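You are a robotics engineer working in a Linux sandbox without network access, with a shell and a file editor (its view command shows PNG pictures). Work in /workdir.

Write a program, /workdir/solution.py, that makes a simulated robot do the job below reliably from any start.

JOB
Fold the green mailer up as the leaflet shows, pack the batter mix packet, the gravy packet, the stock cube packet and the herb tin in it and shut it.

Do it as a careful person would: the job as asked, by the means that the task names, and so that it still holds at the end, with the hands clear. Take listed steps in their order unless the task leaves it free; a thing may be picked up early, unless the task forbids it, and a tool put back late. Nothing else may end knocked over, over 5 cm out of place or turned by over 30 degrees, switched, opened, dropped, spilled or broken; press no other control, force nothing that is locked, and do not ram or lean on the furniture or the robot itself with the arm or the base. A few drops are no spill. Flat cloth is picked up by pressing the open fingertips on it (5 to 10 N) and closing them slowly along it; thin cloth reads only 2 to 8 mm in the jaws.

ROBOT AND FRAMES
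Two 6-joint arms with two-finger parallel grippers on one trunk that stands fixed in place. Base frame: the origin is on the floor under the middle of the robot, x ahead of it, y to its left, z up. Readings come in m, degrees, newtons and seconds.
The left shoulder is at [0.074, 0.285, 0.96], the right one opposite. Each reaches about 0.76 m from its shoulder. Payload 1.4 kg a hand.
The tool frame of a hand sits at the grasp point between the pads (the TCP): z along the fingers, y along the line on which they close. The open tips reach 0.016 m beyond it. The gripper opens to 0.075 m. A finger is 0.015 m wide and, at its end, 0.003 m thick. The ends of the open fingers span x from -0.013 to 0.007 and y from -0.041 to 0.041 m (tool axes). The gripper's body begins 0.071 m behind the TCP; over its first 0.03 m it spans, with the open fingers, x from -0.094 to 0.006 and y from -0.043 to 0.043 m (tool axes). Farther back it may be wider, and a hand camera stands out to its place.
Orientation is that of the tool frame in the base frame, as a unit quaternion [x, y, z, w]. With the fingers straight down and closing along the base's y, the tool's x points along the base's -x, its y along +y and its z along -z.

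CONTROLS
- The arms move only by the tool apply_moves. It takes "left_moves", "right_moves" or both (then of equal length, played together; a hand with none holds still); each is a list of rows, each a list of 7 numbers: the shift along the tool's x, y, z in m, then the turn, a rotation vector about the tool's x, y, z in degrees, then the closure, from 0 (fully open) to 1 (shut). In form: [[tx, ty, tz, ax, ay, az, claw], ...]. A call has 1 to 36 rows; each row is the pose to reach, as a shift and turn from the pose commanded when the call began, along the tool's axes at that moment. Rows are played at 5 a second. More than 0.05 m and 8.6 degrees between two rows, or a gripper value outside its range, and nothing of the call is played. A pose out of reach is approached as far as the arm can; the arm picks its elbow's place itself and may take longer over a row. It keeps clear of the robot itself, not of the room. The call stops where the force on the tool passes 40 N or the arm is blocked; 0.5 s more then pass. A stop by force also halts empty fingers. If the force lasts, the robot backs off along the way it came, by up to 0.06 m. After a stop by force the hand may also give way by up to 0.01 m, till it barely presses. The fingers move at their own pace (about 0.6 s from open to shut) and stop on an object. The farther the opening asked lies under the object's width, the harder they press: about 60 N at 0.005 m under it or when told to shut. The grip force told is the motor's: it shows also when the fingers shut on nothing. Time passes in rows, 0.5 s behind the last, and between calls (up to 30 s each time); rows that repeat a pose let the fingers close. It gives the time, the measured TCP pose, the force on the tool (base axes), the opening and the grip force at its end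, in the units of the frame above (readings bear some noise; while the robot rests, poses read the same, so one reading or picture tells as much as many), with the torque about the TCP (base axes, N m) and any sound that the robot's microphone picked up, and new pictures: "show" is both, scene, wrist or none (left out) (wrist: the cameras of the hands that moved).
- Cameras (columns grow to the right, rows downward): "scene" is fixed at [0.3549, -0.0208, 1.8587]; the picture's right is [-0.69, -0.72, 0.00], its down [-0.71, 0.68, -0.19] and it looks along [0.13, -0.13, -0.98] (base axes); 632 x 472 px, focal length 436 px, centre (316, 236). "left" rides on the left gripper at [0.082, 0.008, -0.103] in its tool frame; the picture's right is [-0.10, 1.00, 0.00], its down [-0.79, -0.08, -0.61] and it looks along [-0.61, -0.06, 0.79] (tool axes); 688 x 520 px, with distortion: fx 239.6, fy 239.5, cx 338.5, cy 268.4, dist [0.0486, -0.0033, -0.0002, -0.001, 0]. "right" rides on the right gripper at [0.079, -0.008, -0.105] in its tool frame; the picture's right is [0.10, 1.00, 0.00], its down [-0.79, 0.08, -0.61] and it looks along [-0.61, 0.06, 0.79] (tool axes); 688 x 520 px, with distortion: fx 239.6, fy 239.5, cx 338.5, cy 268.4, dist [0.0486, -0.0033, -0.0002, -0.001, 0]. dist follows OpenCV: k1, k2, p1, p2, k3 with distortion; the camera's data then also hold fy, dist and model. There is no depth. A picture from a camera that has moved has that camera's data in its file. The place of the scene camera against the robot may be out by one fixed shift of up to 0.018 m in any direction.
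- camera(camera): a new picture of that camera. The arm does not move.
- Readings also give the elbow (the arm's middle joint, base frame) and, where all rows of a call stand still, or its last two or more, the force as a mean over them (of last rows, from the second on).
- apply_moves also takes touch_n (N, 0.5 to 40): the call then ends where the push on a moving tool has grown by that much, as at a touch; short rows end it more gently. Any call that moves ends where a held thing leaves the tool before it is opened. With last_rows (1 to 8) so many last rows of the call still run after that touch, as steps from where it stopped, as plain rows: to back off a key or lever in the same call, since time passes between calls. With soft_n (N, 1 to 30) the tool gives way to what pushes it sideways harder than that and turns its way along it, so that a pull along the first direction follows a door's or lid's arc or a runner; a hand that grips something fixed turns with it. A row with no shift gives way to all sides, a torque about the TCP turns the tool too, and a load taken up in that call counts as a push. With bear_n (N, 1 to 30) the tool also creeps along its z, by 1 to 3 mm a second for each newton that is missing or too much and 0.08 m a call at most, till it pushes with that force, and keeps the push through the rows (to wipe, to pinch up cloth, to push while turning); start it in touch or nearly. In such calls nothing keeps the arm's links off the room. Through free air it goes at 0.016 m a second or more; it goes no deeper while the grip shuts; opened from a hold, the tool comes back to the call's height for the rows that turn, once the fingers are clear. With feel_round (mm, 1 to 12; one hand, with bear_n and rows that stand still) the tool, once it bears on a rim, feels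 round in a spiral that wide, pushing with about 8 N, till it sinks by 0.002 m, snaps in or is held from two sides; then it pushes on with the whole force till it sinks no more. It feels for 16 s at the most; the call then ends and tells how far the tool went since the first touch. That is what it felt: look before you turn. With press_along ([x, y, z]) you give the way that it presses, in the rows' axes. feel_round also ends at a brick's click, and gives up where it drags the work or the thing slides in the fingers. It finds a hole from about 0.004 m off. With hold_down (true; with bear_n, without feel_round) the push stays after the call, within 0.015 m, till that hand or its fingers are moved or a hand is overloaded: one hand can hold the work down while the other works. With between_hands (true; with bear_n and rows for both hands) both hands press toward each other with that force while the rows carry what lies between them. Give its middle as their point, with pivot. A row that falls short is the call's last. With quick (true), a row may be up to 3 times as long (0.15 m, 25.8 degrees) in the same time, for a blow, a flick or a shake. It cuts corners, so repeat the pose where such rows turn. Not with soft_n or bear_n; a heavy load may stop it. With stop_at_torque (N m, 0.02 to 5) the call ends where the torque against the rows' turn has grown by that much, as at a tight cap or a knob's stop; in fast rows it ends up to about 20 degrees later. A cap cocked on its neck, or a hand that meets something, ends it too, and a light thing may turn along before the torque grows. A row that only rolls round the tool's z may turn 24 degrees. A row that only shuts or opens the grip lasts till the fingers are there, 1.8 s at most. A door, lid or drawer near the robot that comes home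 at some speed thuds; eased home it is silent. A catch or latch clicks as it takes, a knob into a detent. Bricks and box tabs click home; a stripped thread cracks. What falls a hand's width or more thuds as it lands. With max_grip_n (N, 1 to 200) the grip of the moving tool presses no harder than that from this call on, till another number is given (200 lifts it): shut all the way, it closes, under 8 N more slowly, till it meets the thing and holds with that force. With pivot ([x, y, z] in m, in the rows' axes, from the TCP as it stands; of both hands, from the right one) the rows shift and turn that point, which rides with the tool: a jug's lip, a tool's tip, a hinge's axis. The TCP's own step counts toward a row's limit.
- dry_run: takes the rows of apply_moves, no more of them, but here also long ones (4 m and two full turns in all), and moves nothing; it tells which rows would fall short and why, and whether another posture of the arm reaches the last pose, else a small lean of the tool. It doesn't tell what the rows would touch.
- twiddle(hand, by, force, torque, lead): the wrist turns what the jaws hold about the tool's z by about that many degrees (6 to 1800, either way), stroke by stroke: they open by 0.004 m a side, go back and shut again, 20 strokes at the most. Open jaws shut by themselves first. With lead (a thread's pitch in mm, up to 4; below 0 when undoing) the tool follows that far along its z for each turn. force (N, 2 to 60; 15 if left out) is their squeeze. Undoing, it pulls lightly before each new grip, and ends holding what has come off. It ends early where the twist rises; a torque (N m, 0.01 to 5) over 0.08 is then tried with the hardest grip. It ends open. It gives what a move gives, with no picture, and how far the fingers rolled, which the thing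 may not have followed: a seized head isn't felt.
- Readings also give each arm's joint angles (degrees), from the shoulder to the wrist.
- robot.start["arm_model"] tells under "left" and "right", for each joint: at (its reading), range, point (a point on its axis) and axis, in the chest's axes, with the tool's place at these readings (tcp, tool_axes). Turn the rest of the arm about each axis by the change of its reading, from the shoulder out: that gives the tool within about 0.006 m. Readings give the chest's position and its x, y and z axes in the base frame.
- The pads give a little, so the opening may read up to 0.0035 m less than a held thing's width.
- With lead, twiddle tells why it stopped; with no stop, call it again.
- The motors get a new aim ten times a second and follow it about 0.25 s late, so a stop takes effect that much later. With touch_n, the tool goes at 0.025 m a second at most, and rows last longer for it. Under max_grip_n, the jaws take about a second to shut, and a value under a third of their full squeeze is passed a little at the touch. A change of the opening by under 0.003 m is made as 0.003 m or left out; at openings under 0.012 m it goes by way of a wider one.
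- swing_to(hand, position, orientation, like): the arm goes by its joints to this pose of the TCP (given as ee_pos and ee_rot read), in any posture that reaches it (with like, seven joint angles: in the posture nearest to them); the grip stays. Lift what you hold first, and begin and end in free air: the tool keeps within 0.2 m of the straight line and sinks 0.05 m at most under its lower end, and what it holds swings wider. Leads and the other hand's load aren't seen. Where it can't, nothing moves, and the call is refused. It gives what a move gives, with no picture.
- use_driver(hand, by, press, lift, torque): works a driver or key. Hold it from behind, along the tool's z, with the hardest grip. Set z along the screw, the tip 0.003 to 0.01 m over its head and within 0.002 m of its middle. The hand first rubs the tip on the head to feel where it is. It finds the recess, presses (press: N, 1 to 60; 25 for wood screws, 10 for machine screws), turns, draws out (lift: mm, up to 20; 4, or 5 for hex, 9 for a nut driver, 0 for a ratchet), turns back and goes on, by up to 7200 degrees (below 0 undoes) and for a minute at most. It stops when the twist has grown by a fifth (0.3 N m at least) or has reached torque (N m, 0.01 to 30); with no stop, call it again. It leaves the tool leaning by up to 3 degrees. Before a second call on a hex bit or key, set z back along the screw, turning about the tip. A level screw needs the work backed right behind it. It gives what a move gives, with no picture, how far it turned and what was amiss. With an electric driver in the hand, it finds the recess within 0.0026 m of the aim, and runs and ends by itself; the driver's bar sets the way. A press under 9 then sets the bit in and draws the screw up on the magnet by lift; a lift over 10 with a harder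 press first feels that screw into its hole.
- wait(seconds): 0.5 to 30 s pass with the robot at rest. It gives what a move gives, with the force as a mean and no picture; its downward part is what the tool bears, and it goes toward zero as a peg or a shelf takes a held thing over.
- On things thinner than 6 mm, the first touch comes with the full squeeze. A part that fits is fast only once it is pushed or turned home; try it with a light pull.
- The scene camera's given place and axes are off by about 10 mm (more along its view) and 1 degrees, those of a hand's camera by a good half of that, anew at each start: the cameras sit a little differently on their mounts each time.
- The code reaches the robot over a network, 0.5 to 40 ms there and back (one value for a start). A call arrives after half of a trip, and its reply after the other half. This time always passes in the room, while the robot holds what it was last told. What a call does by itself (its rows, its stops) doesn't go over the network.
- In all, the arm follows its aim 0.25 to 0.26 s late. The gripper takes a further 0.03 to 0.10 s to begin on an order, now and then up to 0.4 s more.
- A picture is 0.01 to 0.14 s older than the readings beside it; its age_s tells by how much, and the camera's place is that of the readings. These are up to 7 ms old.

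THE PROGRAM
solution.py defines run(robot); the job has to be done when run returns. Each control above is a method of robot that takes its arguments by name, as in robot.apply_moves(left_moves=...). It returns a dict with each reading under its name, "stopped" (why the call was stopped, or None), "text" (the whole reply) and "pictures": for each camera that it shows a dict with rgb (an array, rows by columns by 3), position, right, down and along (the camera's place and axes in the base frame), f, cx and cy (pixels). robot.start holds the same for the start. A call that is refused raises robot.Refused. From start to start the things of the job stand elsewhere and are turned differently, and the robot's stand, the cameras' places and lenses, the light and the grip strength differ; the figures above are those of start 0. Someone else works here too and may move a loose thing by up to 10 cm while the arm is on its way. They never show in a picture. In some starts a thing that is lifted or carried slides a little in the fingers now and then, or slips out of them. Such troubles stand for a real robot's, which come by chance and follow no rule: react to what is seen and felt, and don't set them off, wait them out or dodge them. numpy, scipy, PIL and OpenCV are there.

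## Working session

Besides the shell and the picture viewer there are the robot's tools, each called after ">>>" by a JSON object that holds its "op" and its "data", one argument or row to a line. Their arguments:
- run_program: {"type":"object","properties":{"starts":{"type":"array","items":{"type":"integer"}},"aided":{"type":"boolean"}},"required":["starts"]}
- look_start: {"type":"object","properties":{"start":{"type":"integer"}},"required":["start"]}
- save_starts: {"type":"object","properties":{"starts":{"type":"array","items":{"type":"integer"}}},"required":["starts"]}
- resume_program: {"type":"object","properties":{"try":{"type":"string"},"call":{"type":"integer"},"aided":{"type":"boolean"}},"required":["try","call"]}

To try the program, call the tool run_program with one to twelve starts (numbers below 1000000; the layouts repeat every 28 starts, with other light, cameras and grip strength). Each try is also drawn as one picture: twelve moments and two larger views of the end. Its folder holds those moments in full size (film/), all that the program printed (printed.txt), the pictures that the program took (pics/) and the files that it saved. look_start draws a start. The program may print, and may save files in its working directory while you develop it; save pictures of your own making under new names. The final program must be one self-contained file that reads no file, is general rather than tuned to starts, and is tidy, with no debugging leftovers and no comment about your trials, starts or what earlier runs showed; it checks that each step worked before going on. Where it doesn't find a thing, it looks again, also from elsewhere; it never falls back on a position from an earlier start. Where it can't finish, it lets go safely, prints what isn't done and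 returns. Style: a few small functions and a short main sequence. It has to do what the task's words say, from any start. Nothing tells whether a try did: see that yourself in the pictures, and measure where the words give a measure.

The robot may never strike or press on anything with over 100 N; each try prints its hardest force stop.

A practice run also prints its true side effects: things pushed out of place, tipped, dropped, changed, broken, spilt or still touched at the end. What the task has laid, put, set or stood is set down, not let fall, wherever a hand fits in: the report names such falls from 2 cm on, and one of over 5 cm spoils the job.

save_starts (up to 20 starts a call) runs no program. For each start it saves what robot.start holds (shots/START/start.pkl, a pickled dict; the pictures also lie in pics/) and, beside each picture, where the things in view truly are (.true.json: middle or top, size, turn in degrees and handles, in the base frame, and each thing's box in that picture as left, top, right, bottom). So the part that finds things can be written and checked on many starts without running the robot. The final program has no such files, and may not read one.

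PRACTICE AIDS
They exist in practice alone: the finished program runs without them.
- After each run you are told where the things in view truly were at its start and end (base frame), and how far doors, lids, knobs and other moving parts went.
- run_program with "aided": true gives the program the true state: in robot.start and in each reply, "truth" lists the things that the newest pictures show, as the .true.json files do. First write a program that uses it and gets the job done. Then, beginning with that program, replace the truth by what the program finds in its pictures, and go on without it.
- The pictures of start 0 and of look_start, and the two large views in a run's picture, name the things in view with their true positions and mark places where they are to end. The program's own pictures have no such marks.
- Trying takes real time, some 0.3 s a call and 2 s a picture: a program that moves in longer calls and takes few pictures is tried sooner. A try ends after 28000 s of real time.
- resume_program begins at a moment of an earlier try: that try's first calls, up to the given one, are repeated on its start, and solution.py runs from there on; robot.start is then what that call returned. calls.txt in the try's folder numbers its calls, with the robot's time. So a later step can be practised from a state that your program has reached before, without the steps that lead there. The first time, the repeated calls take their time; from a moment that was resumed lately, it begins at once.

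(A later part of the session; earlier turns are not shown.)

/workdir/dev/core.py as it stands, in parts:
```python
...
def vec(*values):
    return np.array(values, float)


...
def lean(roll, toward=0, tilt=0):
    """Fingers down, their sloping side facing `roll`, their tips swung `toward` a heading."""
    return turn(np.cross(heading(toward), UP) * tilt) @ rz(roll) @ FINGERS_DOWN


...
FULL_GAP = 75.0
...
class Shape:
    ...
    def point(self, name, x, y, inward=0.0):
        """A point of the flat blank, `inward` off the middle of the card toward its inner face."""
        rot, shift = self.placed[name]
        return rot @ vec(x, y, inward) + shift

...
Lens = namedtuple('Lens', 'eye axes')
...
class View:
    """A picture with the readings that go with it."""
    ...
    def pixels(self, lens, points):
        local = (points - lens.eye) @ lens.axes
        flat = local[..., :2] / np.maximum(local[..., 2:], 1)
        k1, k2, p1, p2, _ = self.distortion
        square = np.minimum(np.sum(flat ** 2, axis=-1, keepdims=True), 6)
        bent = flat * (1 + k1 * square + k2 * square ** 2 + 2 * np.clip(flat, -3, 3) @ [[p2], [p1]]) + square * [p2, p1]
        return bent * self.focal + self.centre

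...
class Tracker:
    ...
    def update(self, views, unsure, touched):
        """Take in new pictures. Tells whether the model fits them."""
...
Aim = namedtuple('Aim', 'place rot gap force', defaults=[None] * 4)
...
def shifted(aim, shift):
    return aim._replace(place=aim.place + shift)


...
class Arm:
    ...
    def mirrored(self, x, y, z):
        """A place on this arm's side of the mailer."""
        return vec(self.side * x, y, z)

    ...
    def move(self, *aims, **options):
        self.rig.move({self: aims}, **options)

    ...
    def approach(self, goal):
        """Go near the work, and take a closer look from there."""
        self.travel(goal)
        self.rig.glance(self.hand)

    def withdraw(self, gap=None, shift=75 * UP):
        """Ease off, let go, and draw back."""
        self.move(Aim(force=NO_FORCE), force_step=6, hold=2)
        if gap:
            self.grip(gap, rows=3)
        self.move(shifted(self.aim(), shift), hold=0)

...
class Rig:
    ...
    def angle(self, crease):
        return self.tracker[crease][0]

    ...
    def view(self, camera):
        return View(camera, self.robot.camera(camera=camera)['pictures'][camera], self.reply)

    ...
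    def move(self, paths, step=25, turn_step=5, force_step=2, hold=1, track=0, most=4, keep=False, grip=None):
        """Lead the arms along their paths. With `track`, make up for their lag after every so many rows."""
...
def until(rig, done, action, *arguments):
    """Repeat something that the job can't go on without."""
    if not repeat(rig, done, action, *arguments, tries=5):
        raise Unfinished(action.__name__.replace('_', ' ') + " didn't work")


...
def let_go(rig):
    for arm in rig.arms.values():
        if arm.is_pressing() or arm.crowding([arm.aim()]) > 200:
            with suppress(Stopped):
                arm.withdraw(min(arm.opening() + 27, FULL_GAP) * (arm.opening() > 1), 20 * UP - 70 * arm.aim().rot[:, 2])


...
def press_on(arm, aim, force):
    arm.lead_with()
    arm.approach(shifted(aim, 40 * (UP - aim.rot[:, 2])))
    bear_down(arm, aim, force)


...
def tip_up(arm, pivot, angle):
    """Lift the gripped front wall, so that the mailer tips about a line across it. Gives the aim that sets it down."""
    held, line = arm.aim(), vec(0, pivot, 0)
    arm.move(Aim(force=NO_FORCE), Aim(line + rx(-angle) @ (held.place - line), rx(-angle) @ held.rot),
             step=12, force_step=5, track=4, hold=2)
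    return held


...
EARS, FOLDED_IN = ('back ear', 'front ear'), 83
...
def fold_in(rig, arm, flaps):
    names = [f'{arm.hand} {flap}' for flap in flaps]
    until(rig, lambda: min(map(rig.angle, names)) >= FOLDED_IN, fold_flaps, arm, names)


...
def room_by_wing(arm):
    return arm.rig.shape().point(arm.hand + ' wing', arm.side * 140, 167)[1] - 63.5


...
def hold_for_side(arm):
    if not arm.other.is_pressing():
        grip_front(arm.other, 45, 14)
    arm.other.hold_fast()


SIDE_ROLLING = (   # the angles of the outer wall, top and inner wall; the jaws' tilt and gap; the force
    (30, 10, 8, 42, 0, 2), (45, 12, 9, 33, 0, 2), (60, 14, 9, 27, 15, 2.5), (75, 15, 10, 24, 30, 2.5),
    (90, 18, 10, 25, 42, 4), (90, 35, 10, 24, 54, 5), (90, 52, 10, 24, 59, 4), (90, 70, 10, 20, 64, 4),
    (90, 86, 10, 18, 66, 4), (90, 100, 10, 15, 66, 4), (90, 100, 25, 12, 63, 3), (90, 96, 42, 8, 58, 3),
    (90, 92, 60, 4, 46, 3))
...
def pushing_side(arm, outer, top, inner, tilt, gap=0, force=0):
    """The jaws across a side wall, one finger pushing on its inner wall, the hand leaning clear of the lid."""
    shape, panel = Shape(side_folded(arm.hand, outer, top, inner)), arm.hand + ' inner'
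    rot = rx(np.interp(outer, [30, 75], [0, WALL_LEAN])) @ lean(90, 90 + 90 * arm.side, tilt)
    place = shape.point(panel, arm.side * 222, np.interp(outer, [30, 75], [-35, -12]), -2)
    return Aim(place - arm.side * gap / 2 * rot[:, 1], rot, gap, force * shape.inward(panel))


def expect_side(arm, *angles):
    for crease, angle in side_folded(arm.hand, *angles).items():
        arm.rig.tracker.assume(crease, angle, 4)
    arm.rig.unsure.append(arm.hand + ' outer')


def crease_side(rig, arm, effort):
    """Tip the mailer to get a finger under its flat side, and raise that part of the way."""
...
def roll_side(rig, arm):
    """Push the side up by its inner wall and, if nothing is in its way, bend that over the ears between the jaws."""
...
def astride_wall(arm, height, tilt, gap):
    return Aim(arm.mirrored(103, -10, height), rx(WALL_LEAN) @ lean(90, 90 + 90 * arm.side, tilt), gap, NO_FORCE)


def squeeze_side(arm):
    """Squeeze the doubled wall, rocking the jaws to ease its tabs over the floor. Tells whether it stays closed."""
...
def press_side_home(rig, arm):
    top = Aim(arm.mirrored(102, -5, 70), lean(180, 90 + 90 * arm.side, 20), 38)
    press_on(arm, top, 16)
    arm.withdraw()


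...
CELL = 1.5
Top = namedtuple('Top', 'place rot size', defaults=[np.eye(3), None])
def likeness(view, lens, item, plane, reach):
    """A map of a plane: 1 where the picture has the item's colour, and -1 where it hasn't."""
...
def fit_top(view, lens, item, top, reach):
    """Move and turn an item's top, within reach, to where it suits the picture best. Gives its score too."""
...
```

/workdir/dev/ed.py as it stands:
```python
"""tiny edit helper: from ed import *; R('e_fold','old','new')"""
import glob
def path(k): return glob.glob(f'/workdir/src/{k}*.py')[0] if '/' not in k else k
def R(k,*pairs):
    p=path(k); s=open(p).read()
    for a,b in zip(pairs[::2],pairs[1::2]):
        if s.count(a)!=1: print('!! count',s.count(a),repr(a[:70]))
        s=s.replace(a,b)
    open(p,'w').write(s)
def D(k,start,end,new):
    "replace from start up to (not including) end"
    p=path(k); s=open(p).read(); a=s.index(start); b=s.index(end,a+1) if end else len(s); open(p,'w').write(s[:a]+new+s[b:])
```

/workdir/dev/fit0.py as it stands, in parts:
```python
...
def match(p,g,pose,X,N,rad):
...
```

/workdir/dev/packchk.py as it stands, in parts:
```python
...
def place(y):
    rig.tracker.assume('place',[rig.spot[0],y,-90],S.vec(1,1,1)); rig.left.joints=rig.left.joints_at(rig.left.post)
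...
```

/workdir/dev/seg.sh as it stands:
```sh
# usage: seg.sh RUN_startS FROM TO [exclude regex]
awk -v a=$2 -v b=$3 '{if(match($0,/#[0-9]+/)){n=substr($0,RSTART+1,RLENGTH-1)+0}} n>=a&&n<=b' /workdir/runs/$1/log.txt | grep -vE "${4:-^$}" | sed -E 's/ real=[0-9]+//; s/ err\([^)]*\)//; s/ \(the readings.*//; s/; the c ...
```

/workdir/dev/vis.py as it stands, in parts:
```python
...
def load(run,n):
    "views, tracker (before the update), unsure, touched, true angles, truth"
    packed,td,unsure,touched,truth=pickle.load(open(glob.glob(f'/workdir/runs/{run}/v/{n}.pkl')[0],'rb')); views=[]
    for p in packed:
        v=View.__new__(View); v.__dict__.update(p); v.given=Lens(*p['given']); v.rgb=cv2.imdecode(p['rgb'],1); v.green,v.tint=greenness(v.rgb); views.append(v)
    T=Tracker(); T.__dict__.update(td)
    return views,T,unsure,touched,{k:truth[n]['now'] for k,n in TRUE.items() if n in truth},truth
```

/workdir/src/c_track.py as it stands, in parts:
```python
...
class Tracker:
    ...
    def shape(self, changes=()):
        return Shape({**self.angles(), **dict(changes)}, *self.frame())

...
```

```bash
cd /workdir/dev; python3 - <<'E'
from ed import *
D('e','SIDE_ROLLING = (','def pushing_side','''SIDE_ROLLING = (   # the angles of the outer wall, top and inner wall; the jaws' tilt and gap; the force
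    (30, 10, 8, 42, 0, 2), (45, 12, 9, 33, 0, 2), (60, 14, 9, 27, 15, 2.5), (75, 15, 10, 24, 30, 2.5),
    (90, 18, 10, 25, 46, 4), (90, 35, 10, 26, 64, 5), (90, 52, 10, 27, 74, 4), (90, 70, 10, 25, 66, 4),
    (90, 86, 10, 20, 60, 4), (90, 100, 10, 15, 57, 4), (90, 100, 25, 12, 54, 3), (90, 96, 42, 8, 51, 3),
    (90, 92, 60, 4, 46, 3))
SIDE_ROLLING_AGAIN = ((70, 45, 45, 38, 75, 2), (90, 52, 20, 32, 72, 2), *SIDE_ROLLING[7:])


''')
D('e','def crease_side','def roll_side','''def crease_side(rig, arm, effort):
    """Tip the mailer to get a finger under its flat side, and raise that part of the way.

    In a second try the finger goes under the outer wall itself, as one of the creases beyond it may have given first.
    """
    def at(*row):
        aim = pushing_side(arm, *row)
        return shifted(aim, (arm.mirrored(108, 0, 8) - aim.place) * (0.4, 0, 0.4) * min(effort, 1))

    under = at(4.5, 0, 0, 50)
    outside = under._replace(place=arm.mirrored(262, -35, 10))
    hold_for_side(arm)
    arm.approach(shifted(outside, arm.mirrored(5, 0, 53)))
    arm.move(outside, step=15, track=3)
    held = tip_up(arm.other, 66.5, 19 + 2 * effort)
    arm.move(under, step=10, track=3, most=2)
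    expect_side(arm, 38, 1, 1)
    rig.move({arm: [at(10, 4, 3, 50, 0, 2)], arm.other: [Aim(*held[:2]), held]}, step=8, force_step=4)
    arm.move(*(at(*row) for row in SIDE_ROLLING[:4]), step=10, turn_step=8, track=3, hold=4)
    arm.move(at(45, 0, 0, 35), Aim(arm.mirrored(250, -30, 85)), Aim(arm.mirrored(250, -30, 130)),
             step=20, turn_step=8, force_step=4, hold=0)


''')
D('e','def press_side_home','def side_is_home','''def press_side_home(rig, arm, effort):
    """Press on the inner edge of a doubled wall's top, so that its tabs sink into their slots."""
    let_go(rig)
    top = Aim(arm.mirrored(101 - 2 * (-1) ** effort, 0, 70), lean(0, 90 - 90 * arm.side, 8), 38)
    press_on(rig.left, top, 22 + 2 * effort)
    rig.left.withdraw()


def fold_side(rig, arm, effort):
    def is_creased():
        return rig.angle(arm.hand + ' outer') > 25 and rig.shape().point(arm.hand + ' inner', arm.side * 243, 0)[2] > 45

    rig.listening_to = arm.hand
    if rig.angle(arm.hand + ' outer') > 82:
        return press_side_home(rig, arm, effort)
    fold_in(rig, arm, EARS)
    until(rig, lambda: rig.angle(arm.hand + ' wing') < 7, flatten_wing, arm)
    until(rig, is_creased, crease_side, arm)
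    until(rig, lambda: rig.angle('back') > 83 and room_by_wing(arm) > 1.5 * effort, set_back, arm)
    hold_for_side(arm)
    if roll_side(rig, arm) and squeeze_side(arm):
        expect_side(arm, 90, 81, 98)
        if rig.clicks[arm.hand] < 2:
            arm.move(astride_wall(arm, 16, -5, 0), astride_wall(arm, 30, -1, 0), step=2)
        arm.withdraw(gap=38)
    else:
        arm.withdraw(FULL_GAP, arm.mirrored(50, 0, 75))


''')
E
cd ..; for r in 122_start76:400:440 117_start7:1:900; do IFS=: read a b c <<< $r; grep -A9 'fold_side right 1' runs/$a/log.txt | cut -c1-110; done; bash dev/seg.sh 127_start69 835 935 'withdraw|LOOK [lr] |grip_front' | cut -c1-150;  bash dev/seg.sh 127_start61 478 560 'withdraw|LOOK [lr] |grip|carry' | cut -c1-150
```

```text
== #355 fold_side right 1 t=502 real=944
#357 LOOK r 0.85 d(1 2 -1) err(-1 -8 -1)
#359 press_on<press_side_home r(100 -4 80) e(-2 1 0) F(0 0 1) g38 
#362 press_on<press_side_home r(104 -6 66) e(2 -1 -4) F(2 -1 4) g38 
   !#363 heard click, click
#363 press_on<press_side_home r(106 -8 63) e(4 -3 -7) F(1 -1 16) g38 RT=80 RI=99 
#368 LOOK sr 0.68 at(365 220 -89) err(-1 -8 -1) RBe~82/90
#376 LOOK slr 0.70 at(366 219 -88) err(0 -9 0)
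== #376 fold_side left 0 t=528 real=998
== #376 flatten_wing left 0 t=528 real=998
== #497 fold_side right 1 t=692 real=194
#835 carry_mailer l(-152 -62 44) e(0 -4 1) F(0 -1 -1) g2 M+(-111 0 0 t1) 
#843 LOOK slr 0.80 at(379 179 -91)
== #843 fold_flaps right 0 t=1106
#848 grip l(-78 -63 43) e(2 3 2) F(-1 0 7) g3 M+(-1 3 -1 t0)
#853 fold_flap r(137 104 124) e(1 -4 -6) F(1 -2 0) g1 
#863 fold_flap r(51 62 131) e(-9 -10 -1) F(4 -1 2) g0 M+(-1 -2 -1 t1) Lid=29 RW=13 RT=87 
#865 fold_flap r(106 42 135) e(1 13 5) F(-2 3 1) g0 Lid=21 RW=15 RI=93 
#866 fold_flap r(129 13 199) e(-4 3 1) F(-1 0 0) g0 B=91 RW=13 
#874 LOOK slr 0.70 at(380 182 -92) Lid~2/13 RW~42/13
== #874 fold_flaps right 1 t=1152
#879 grip l(-77 -63 42) e(3 2 1) F(-1 -1 5) g2 M+(-1 2 -1 t0)
#884 fold_flap r(148 72 128) e(0 -2 -1) F(0 0 0) g0 
#893 fold_flap r(59 46 121) e(0 -8 -10) F(3 -1 1) g0 Lid=38 RW=9 RT=91 
#895 fold_flap r(101 25 133) e(-4 16 10) F(-3 3 0) g0 Lid=34 RW=13 RI=88 
#896 fold_flap r(132 -9 189) e(-2 2 -1) F(-1 0 -1) g0 Lid=19 
#904 LOOK slr 0.80 at(381 181 -94) B~102/91 Lid~4/19 RW~6/13
== #904 fold_flaps right 2 t=1199
#905 travel<approach l(-81 -64 115) e(-1 1 -1) F(-1 1 0) g38 M+(7 -1 -1 t0) 
#909 grip l(-73 -63 44) e(7 3 3) F(0 -1 5) g3 M+(0 2 -1 t0)
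#914 fold_flap r(137 72 129) e(0 -1 2) F(1 0 0) g0 
#924 fold_flap r(59 41 123) e(0 -8 -7) F(1 0 1) g0 Lid=39 RW=9 
#926 fold_flap r(99 20 132) e(-6 17 13) F(-1 3 0) g0 RW=11 
#927 fold_flap r(130 -13 190) e(-4 3 3) F(0 1 0) g0 
#935 LOOK slr 0.81 at(382 175 -95) B~101/91 Lid~5/20 RW~5/11
== #935 fold_flaps right 3 t=1246
#478 FIND r gravy 0.93/0.80 at(392 110 24 73)
#480 FIND r stock 0.08/0.12
#481 FIND s stock 0.42/0.48
#483 FIND r stock 0.91/0.83 at(463 84 22 72)
#485 FIND r batte 0.98/0.82 at(316 132 25 74)
#487 FIND r herb  0.00/0.00
#488 FIND s herb  0.80/0.81 at(532 64 23 62)
== #488 pack_item gravy 0 t=667
#490 FIND r gravy 0.94/0.80 at(389 110 24 73)
#514 LOOK slr 0.73 at(396 66 -89)
#518 FIND r gravy 0.94/0.79 at(279 75 24 70)
#520 FIND r gravy 0.51/0.54
#525 LOOK slr 0.77 at(396 67 -89)
== #525 pack_item gravy 1 t=716
#527 FIND r gravy 0.95/0.84 at(286 73 24 70)
#528 travel<look_inside r(10 -14 111) e(0 -4 -4) F(2 -2 0) g75 M+(-4 2 2 t0) IK!5
#530 travel<search r(347 13 186) e(0 -2 -4) F(0 0 1) g75 IK!5
#531 FIND r gravy 0.94/0.83 at(286 73 24 70)
#533 FIND r gravy 0.60/0.54 at(276 69 24 72)
#535 FIND r gravy 0.44/0.50
#540 LOOK slr 0.69 at(396 70 -87)
== #540 pack_item gravy 2 t=739
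#542 FIND r gravy 0.47/0.56
#543 FIND s gravy 0.77/0.73 at(284 65 24 65)
#548 LOOK slr 0.74 at(398 71 -87)
#550 FIND r gravy 0.48/0.56
#551 FIND s gravy 0.77/0.74 at(286 62 24 65)
#553 FIND r gravy 0.50/0.52
#558 LOOK slr 0.80 at(398 71 -87)
== #558 pack_item gravy 3 t=759
#560 FIND r gravy 0.33/0.34
```

```bash
cd /workdir; grep -E 'FIND' runs/127_start68/log.txt | sed -n 5,14p | cut -c1-80;  bash dev/seg.sh 127_start75 643 690 'travel|LOOK|lower|grip' | head -16; python3 - <<'E'
import cv2,glob,numpy as np
fs=['127_start61/f/518_grav','127_start61/f/520_grav','127_start61/f/542_grav']
import re
for r,n in (('127_start68','grav'),('127_start75','herb')):
    for l in open(f'/workdir/runs/{r}/log.txt'):
        m=re.match(r'#(\d+) FIND r '+n+r'.? ([\d.]+)/([\d.]+)$',l.strip())
        if m and float(m[2])>.1: fs.append(f'{r}/f/{m[1]}_{n}'); break
fs.append('127_start66/../123_start66/f/538_grav')
print(fs)
ims=[cv2.resize(cv2.imread(f'/workdir/runs/{f}.png'),(460,348)) for f in fs]
while len(ims)<6: ims.append(ims[0]*0)
cv2.imwrite('/tmp/a.png',np.vstack([np.hstack(ims[:3]),np.hstack(ims[3:6])]))
E
```

```text
#496 FIND r gravy 0.92/0.82 at(318 116 24 20) err(2 -4 1)
#500 FIND r gravy 0.92/0.81 at(318 116 24 21) err(2 -6 2)
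#502 FIND r gravy 0.79/0.69 at(306 108 24 23) err(-5 8 4)
#504 FIND r gravy 0.76/0.63 at(318 118 24 19) err(4 -5 0)
#506 FIND r gravy 0.83/0.65 at(308 110 24 21) err(-4 6 2)
#508 FIND r gravy 0.76/0.58 at(318 117 24 19) err(3 -5 0)
#515 FIND r gravy 0.91/0.81 at(323 107 24 19) err(-8 -10 0)
#519 FIND r gravy 0.90/0.82 at(324 109 24 19) err(-7 -12 0)
#521 FIND r gravy 0.77/0.73 at(307 109 24 21) err(-6 6 2)
#523 FIND r gravy 0.78/0.58 at(318 118 24 19) err(3 -5 0)
#643 FIND r batte 0.94/0.71 at(-26 -15 25 -1)
PACK #643 batte True true(-24 -17 13 y-1 t0)
== #643 pack_item herb  0 t=866
#645 FIND r herb  0.82/0.76 at(329 95 23 66)
#647 FIND r herb  0.65/0.59 at(337 91 23 -13)
#649 FIND r herb  0.79/0.73 at(332 99 23 -24)
#651 FIND r herb  0.91/0.80 at(343 95 23 -11)
#653 FIND r herb  0.85/0.71 at(333 96 23 -1)
== #658 pack_item herb  1 t=900
#660 FIND r herb  0.91/0.81 at(344 89 23 -6)
#662 FIND r herb  0.83/0.72 at(330 95 23 -6)
#664 FIND r herb  0.85/0.79 at(331 98 23 -19)
#666 FIND r herb  0.91/0.79 at(345 95 23 -9)
#668 FIND r herb  0.83/0.72 at(333 96 23 -3)
== #673 pack_item herb  2 t=933
#675 FIND r herb  0.04/0.05
['127_start61/f/518_grav', '127_start61/f/520_grav', '127_start61/f/542_grav', '127_start66/../123_start66/f/538_grav']
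```

View /tmp/a.png

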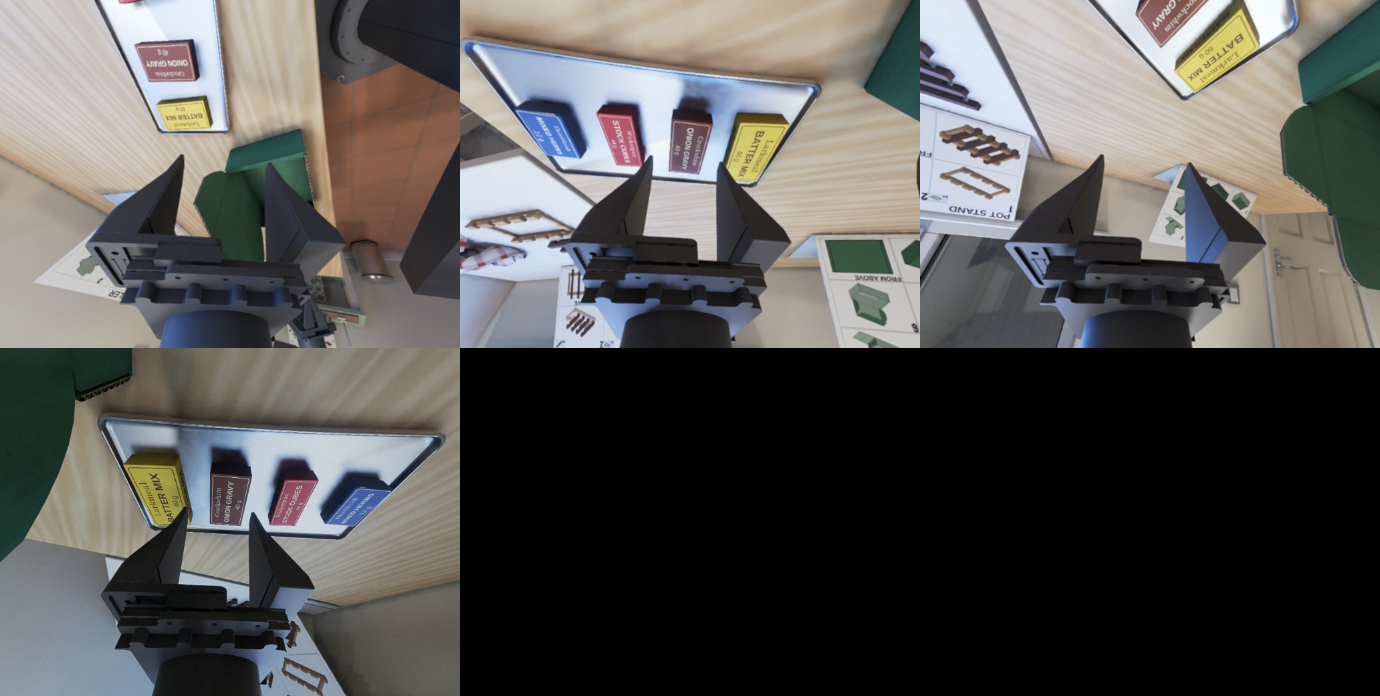

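```bash
cd /workdir/dev; cat > fnd.py <<'E'
from core import *
import core,pickle,glob,os,sys,time
def loadf(name):
    d,lens,plane,reach=pickle.load(open(f'/workdir/runs/{name}.pkl','rb')); v=View.__new__(View); v.__dict__.update(d); v.rgb=cv2.imread(f'/workdir/runs/{name}.png')[...,::-1].copy()
    item=[i for i in core.ITEMS if i.name[:4]==name[-4:]][0]
    return v,Lens(*lens),item,Top(*plane),reach
def maps(view,lens,plane,reach):
    cells=np.dstack(np.meshgrid(*(np.arange(-h,h+.1,CELL) for h in reach)))
    px=np.float32(view.pixels(lens,plane.place+cells@plane.rot.T[:2])); im=cv2.remap(view.rgb,px,None,cv2.INTER_LINEAR)
    un=cv2.morphologyEx(im,cv2.MORPH_OPEN,cv2.getStructuringElement(cv2.MORPH_ELLIPSE,(7,7)))
    r,g,b=cv2.split(np.log(un+np.float32(15+.23*np.percentile(un,85)))); return im,un,r-2*g+b,r-b
if __name__=='__main__':
    cols=[]
    for n in sys.argv[1:]:
        v,lens,item,plane,reach=loadf(n); sc,top=fit_top(v,lens,item,Top(vec(*plane.place[:2],item.size[2]+3),plane.rot,item.size),reach)
        im,un,p,w=maps(v,lens,top,(129,129)); L=likeness(v,lens,item,top,(129,129)); c=slice(78,95); k=slice(30,143)
        print(n,round(sc,2),'rgb',np.median(un[c,c],axis=(0,1)),'pink',np.percentile(p[c,c],[10,50,90]).round(2),'warm',np.percentile(w[c,c],[10,50,90]).round(2))
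        cols.append(cv2.resize(np.vstack([im[k,k,::-1],np.uint8(np.dstack([L[k,k]*127+128]*3))]),None,None,2,2))
    cv2.imwrite('/tmp/a.png',np.hstack(cols))
E
python3 fnd.py 127_start61/f/520_grav 127_start61/f/535_grav 127_start75/f/647_herb 127_start75/f/649_herb 127_start75/f/664_herb 127_start75/f/666_herb
```

```text
127_start61/f/520_grav 0.51 rgb [103.  78.  89.] pink [0.22 0.24 0.26] warm [0.05 0.08 0.11]
127_start61/f/535_grav 0.44 rgb [108.  84.  98.] pink [0.23 0.24 0.25] warm [0.04 0.07 0.09]
127_start75/f/647_herb 0.65 rgb [ 59.  92. 177.] pink [0.17 0.19 0.2 ] warm [-0.7  -0.69 -0.67]
127_start75/f/649_herb 0.79 rgb [ 54.  91. 177.] pink [0.16 0.19 0.2 ] warm [-0.77 -0.74 -0.71]
127_start75/f/664_herb 0.85 rgb [ 52.  87. 170.] pink [0.17 0.19 0.21] warm [-0.76 -0.73 -0.7 ]
127_start75/f/666_herb 0.91 rgb [ 47.  81. 162.] pink [0.17 0.19 0.2 ] warm [-0.77 -0.73 -0.71]
```

View /tmp/a.png

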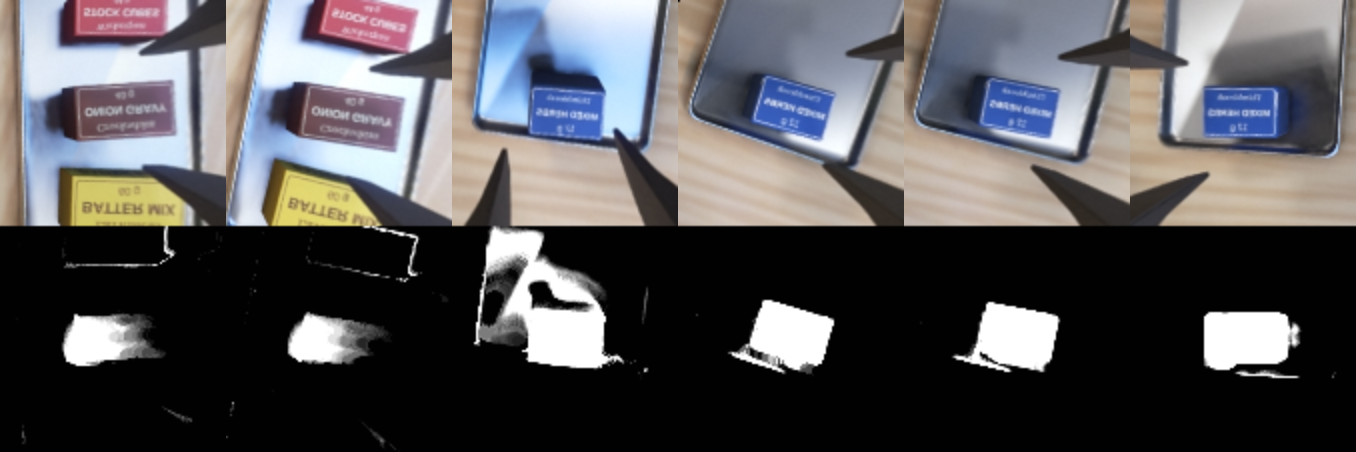

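```bash
cd /workdir; ls; wc -l src/*.py; cat dev/mk.sh
```

```text
dev
pics
runs
shots
solution.py
src
src_091
src_094
src_100
src_109
src_115
src_119
src_122
src_123
src_127
start0
view
  183 src/a_base.py
  125 src/b_model.py
  333 src/c_track.py
  323 src/d_rig.py
  653 src/e_fold.py
  249 src/f_pack.py
   27 src/g_main.py
 1893 total
# usage: bash dev/mk.sh ["python lines"]  -> development solution.py
cd /workdir; cat src/[a-z]_*.py > dev/core.py; cat dev/core.py dev/wrap.py > solution.py; echo "$1" >> solution.py
```

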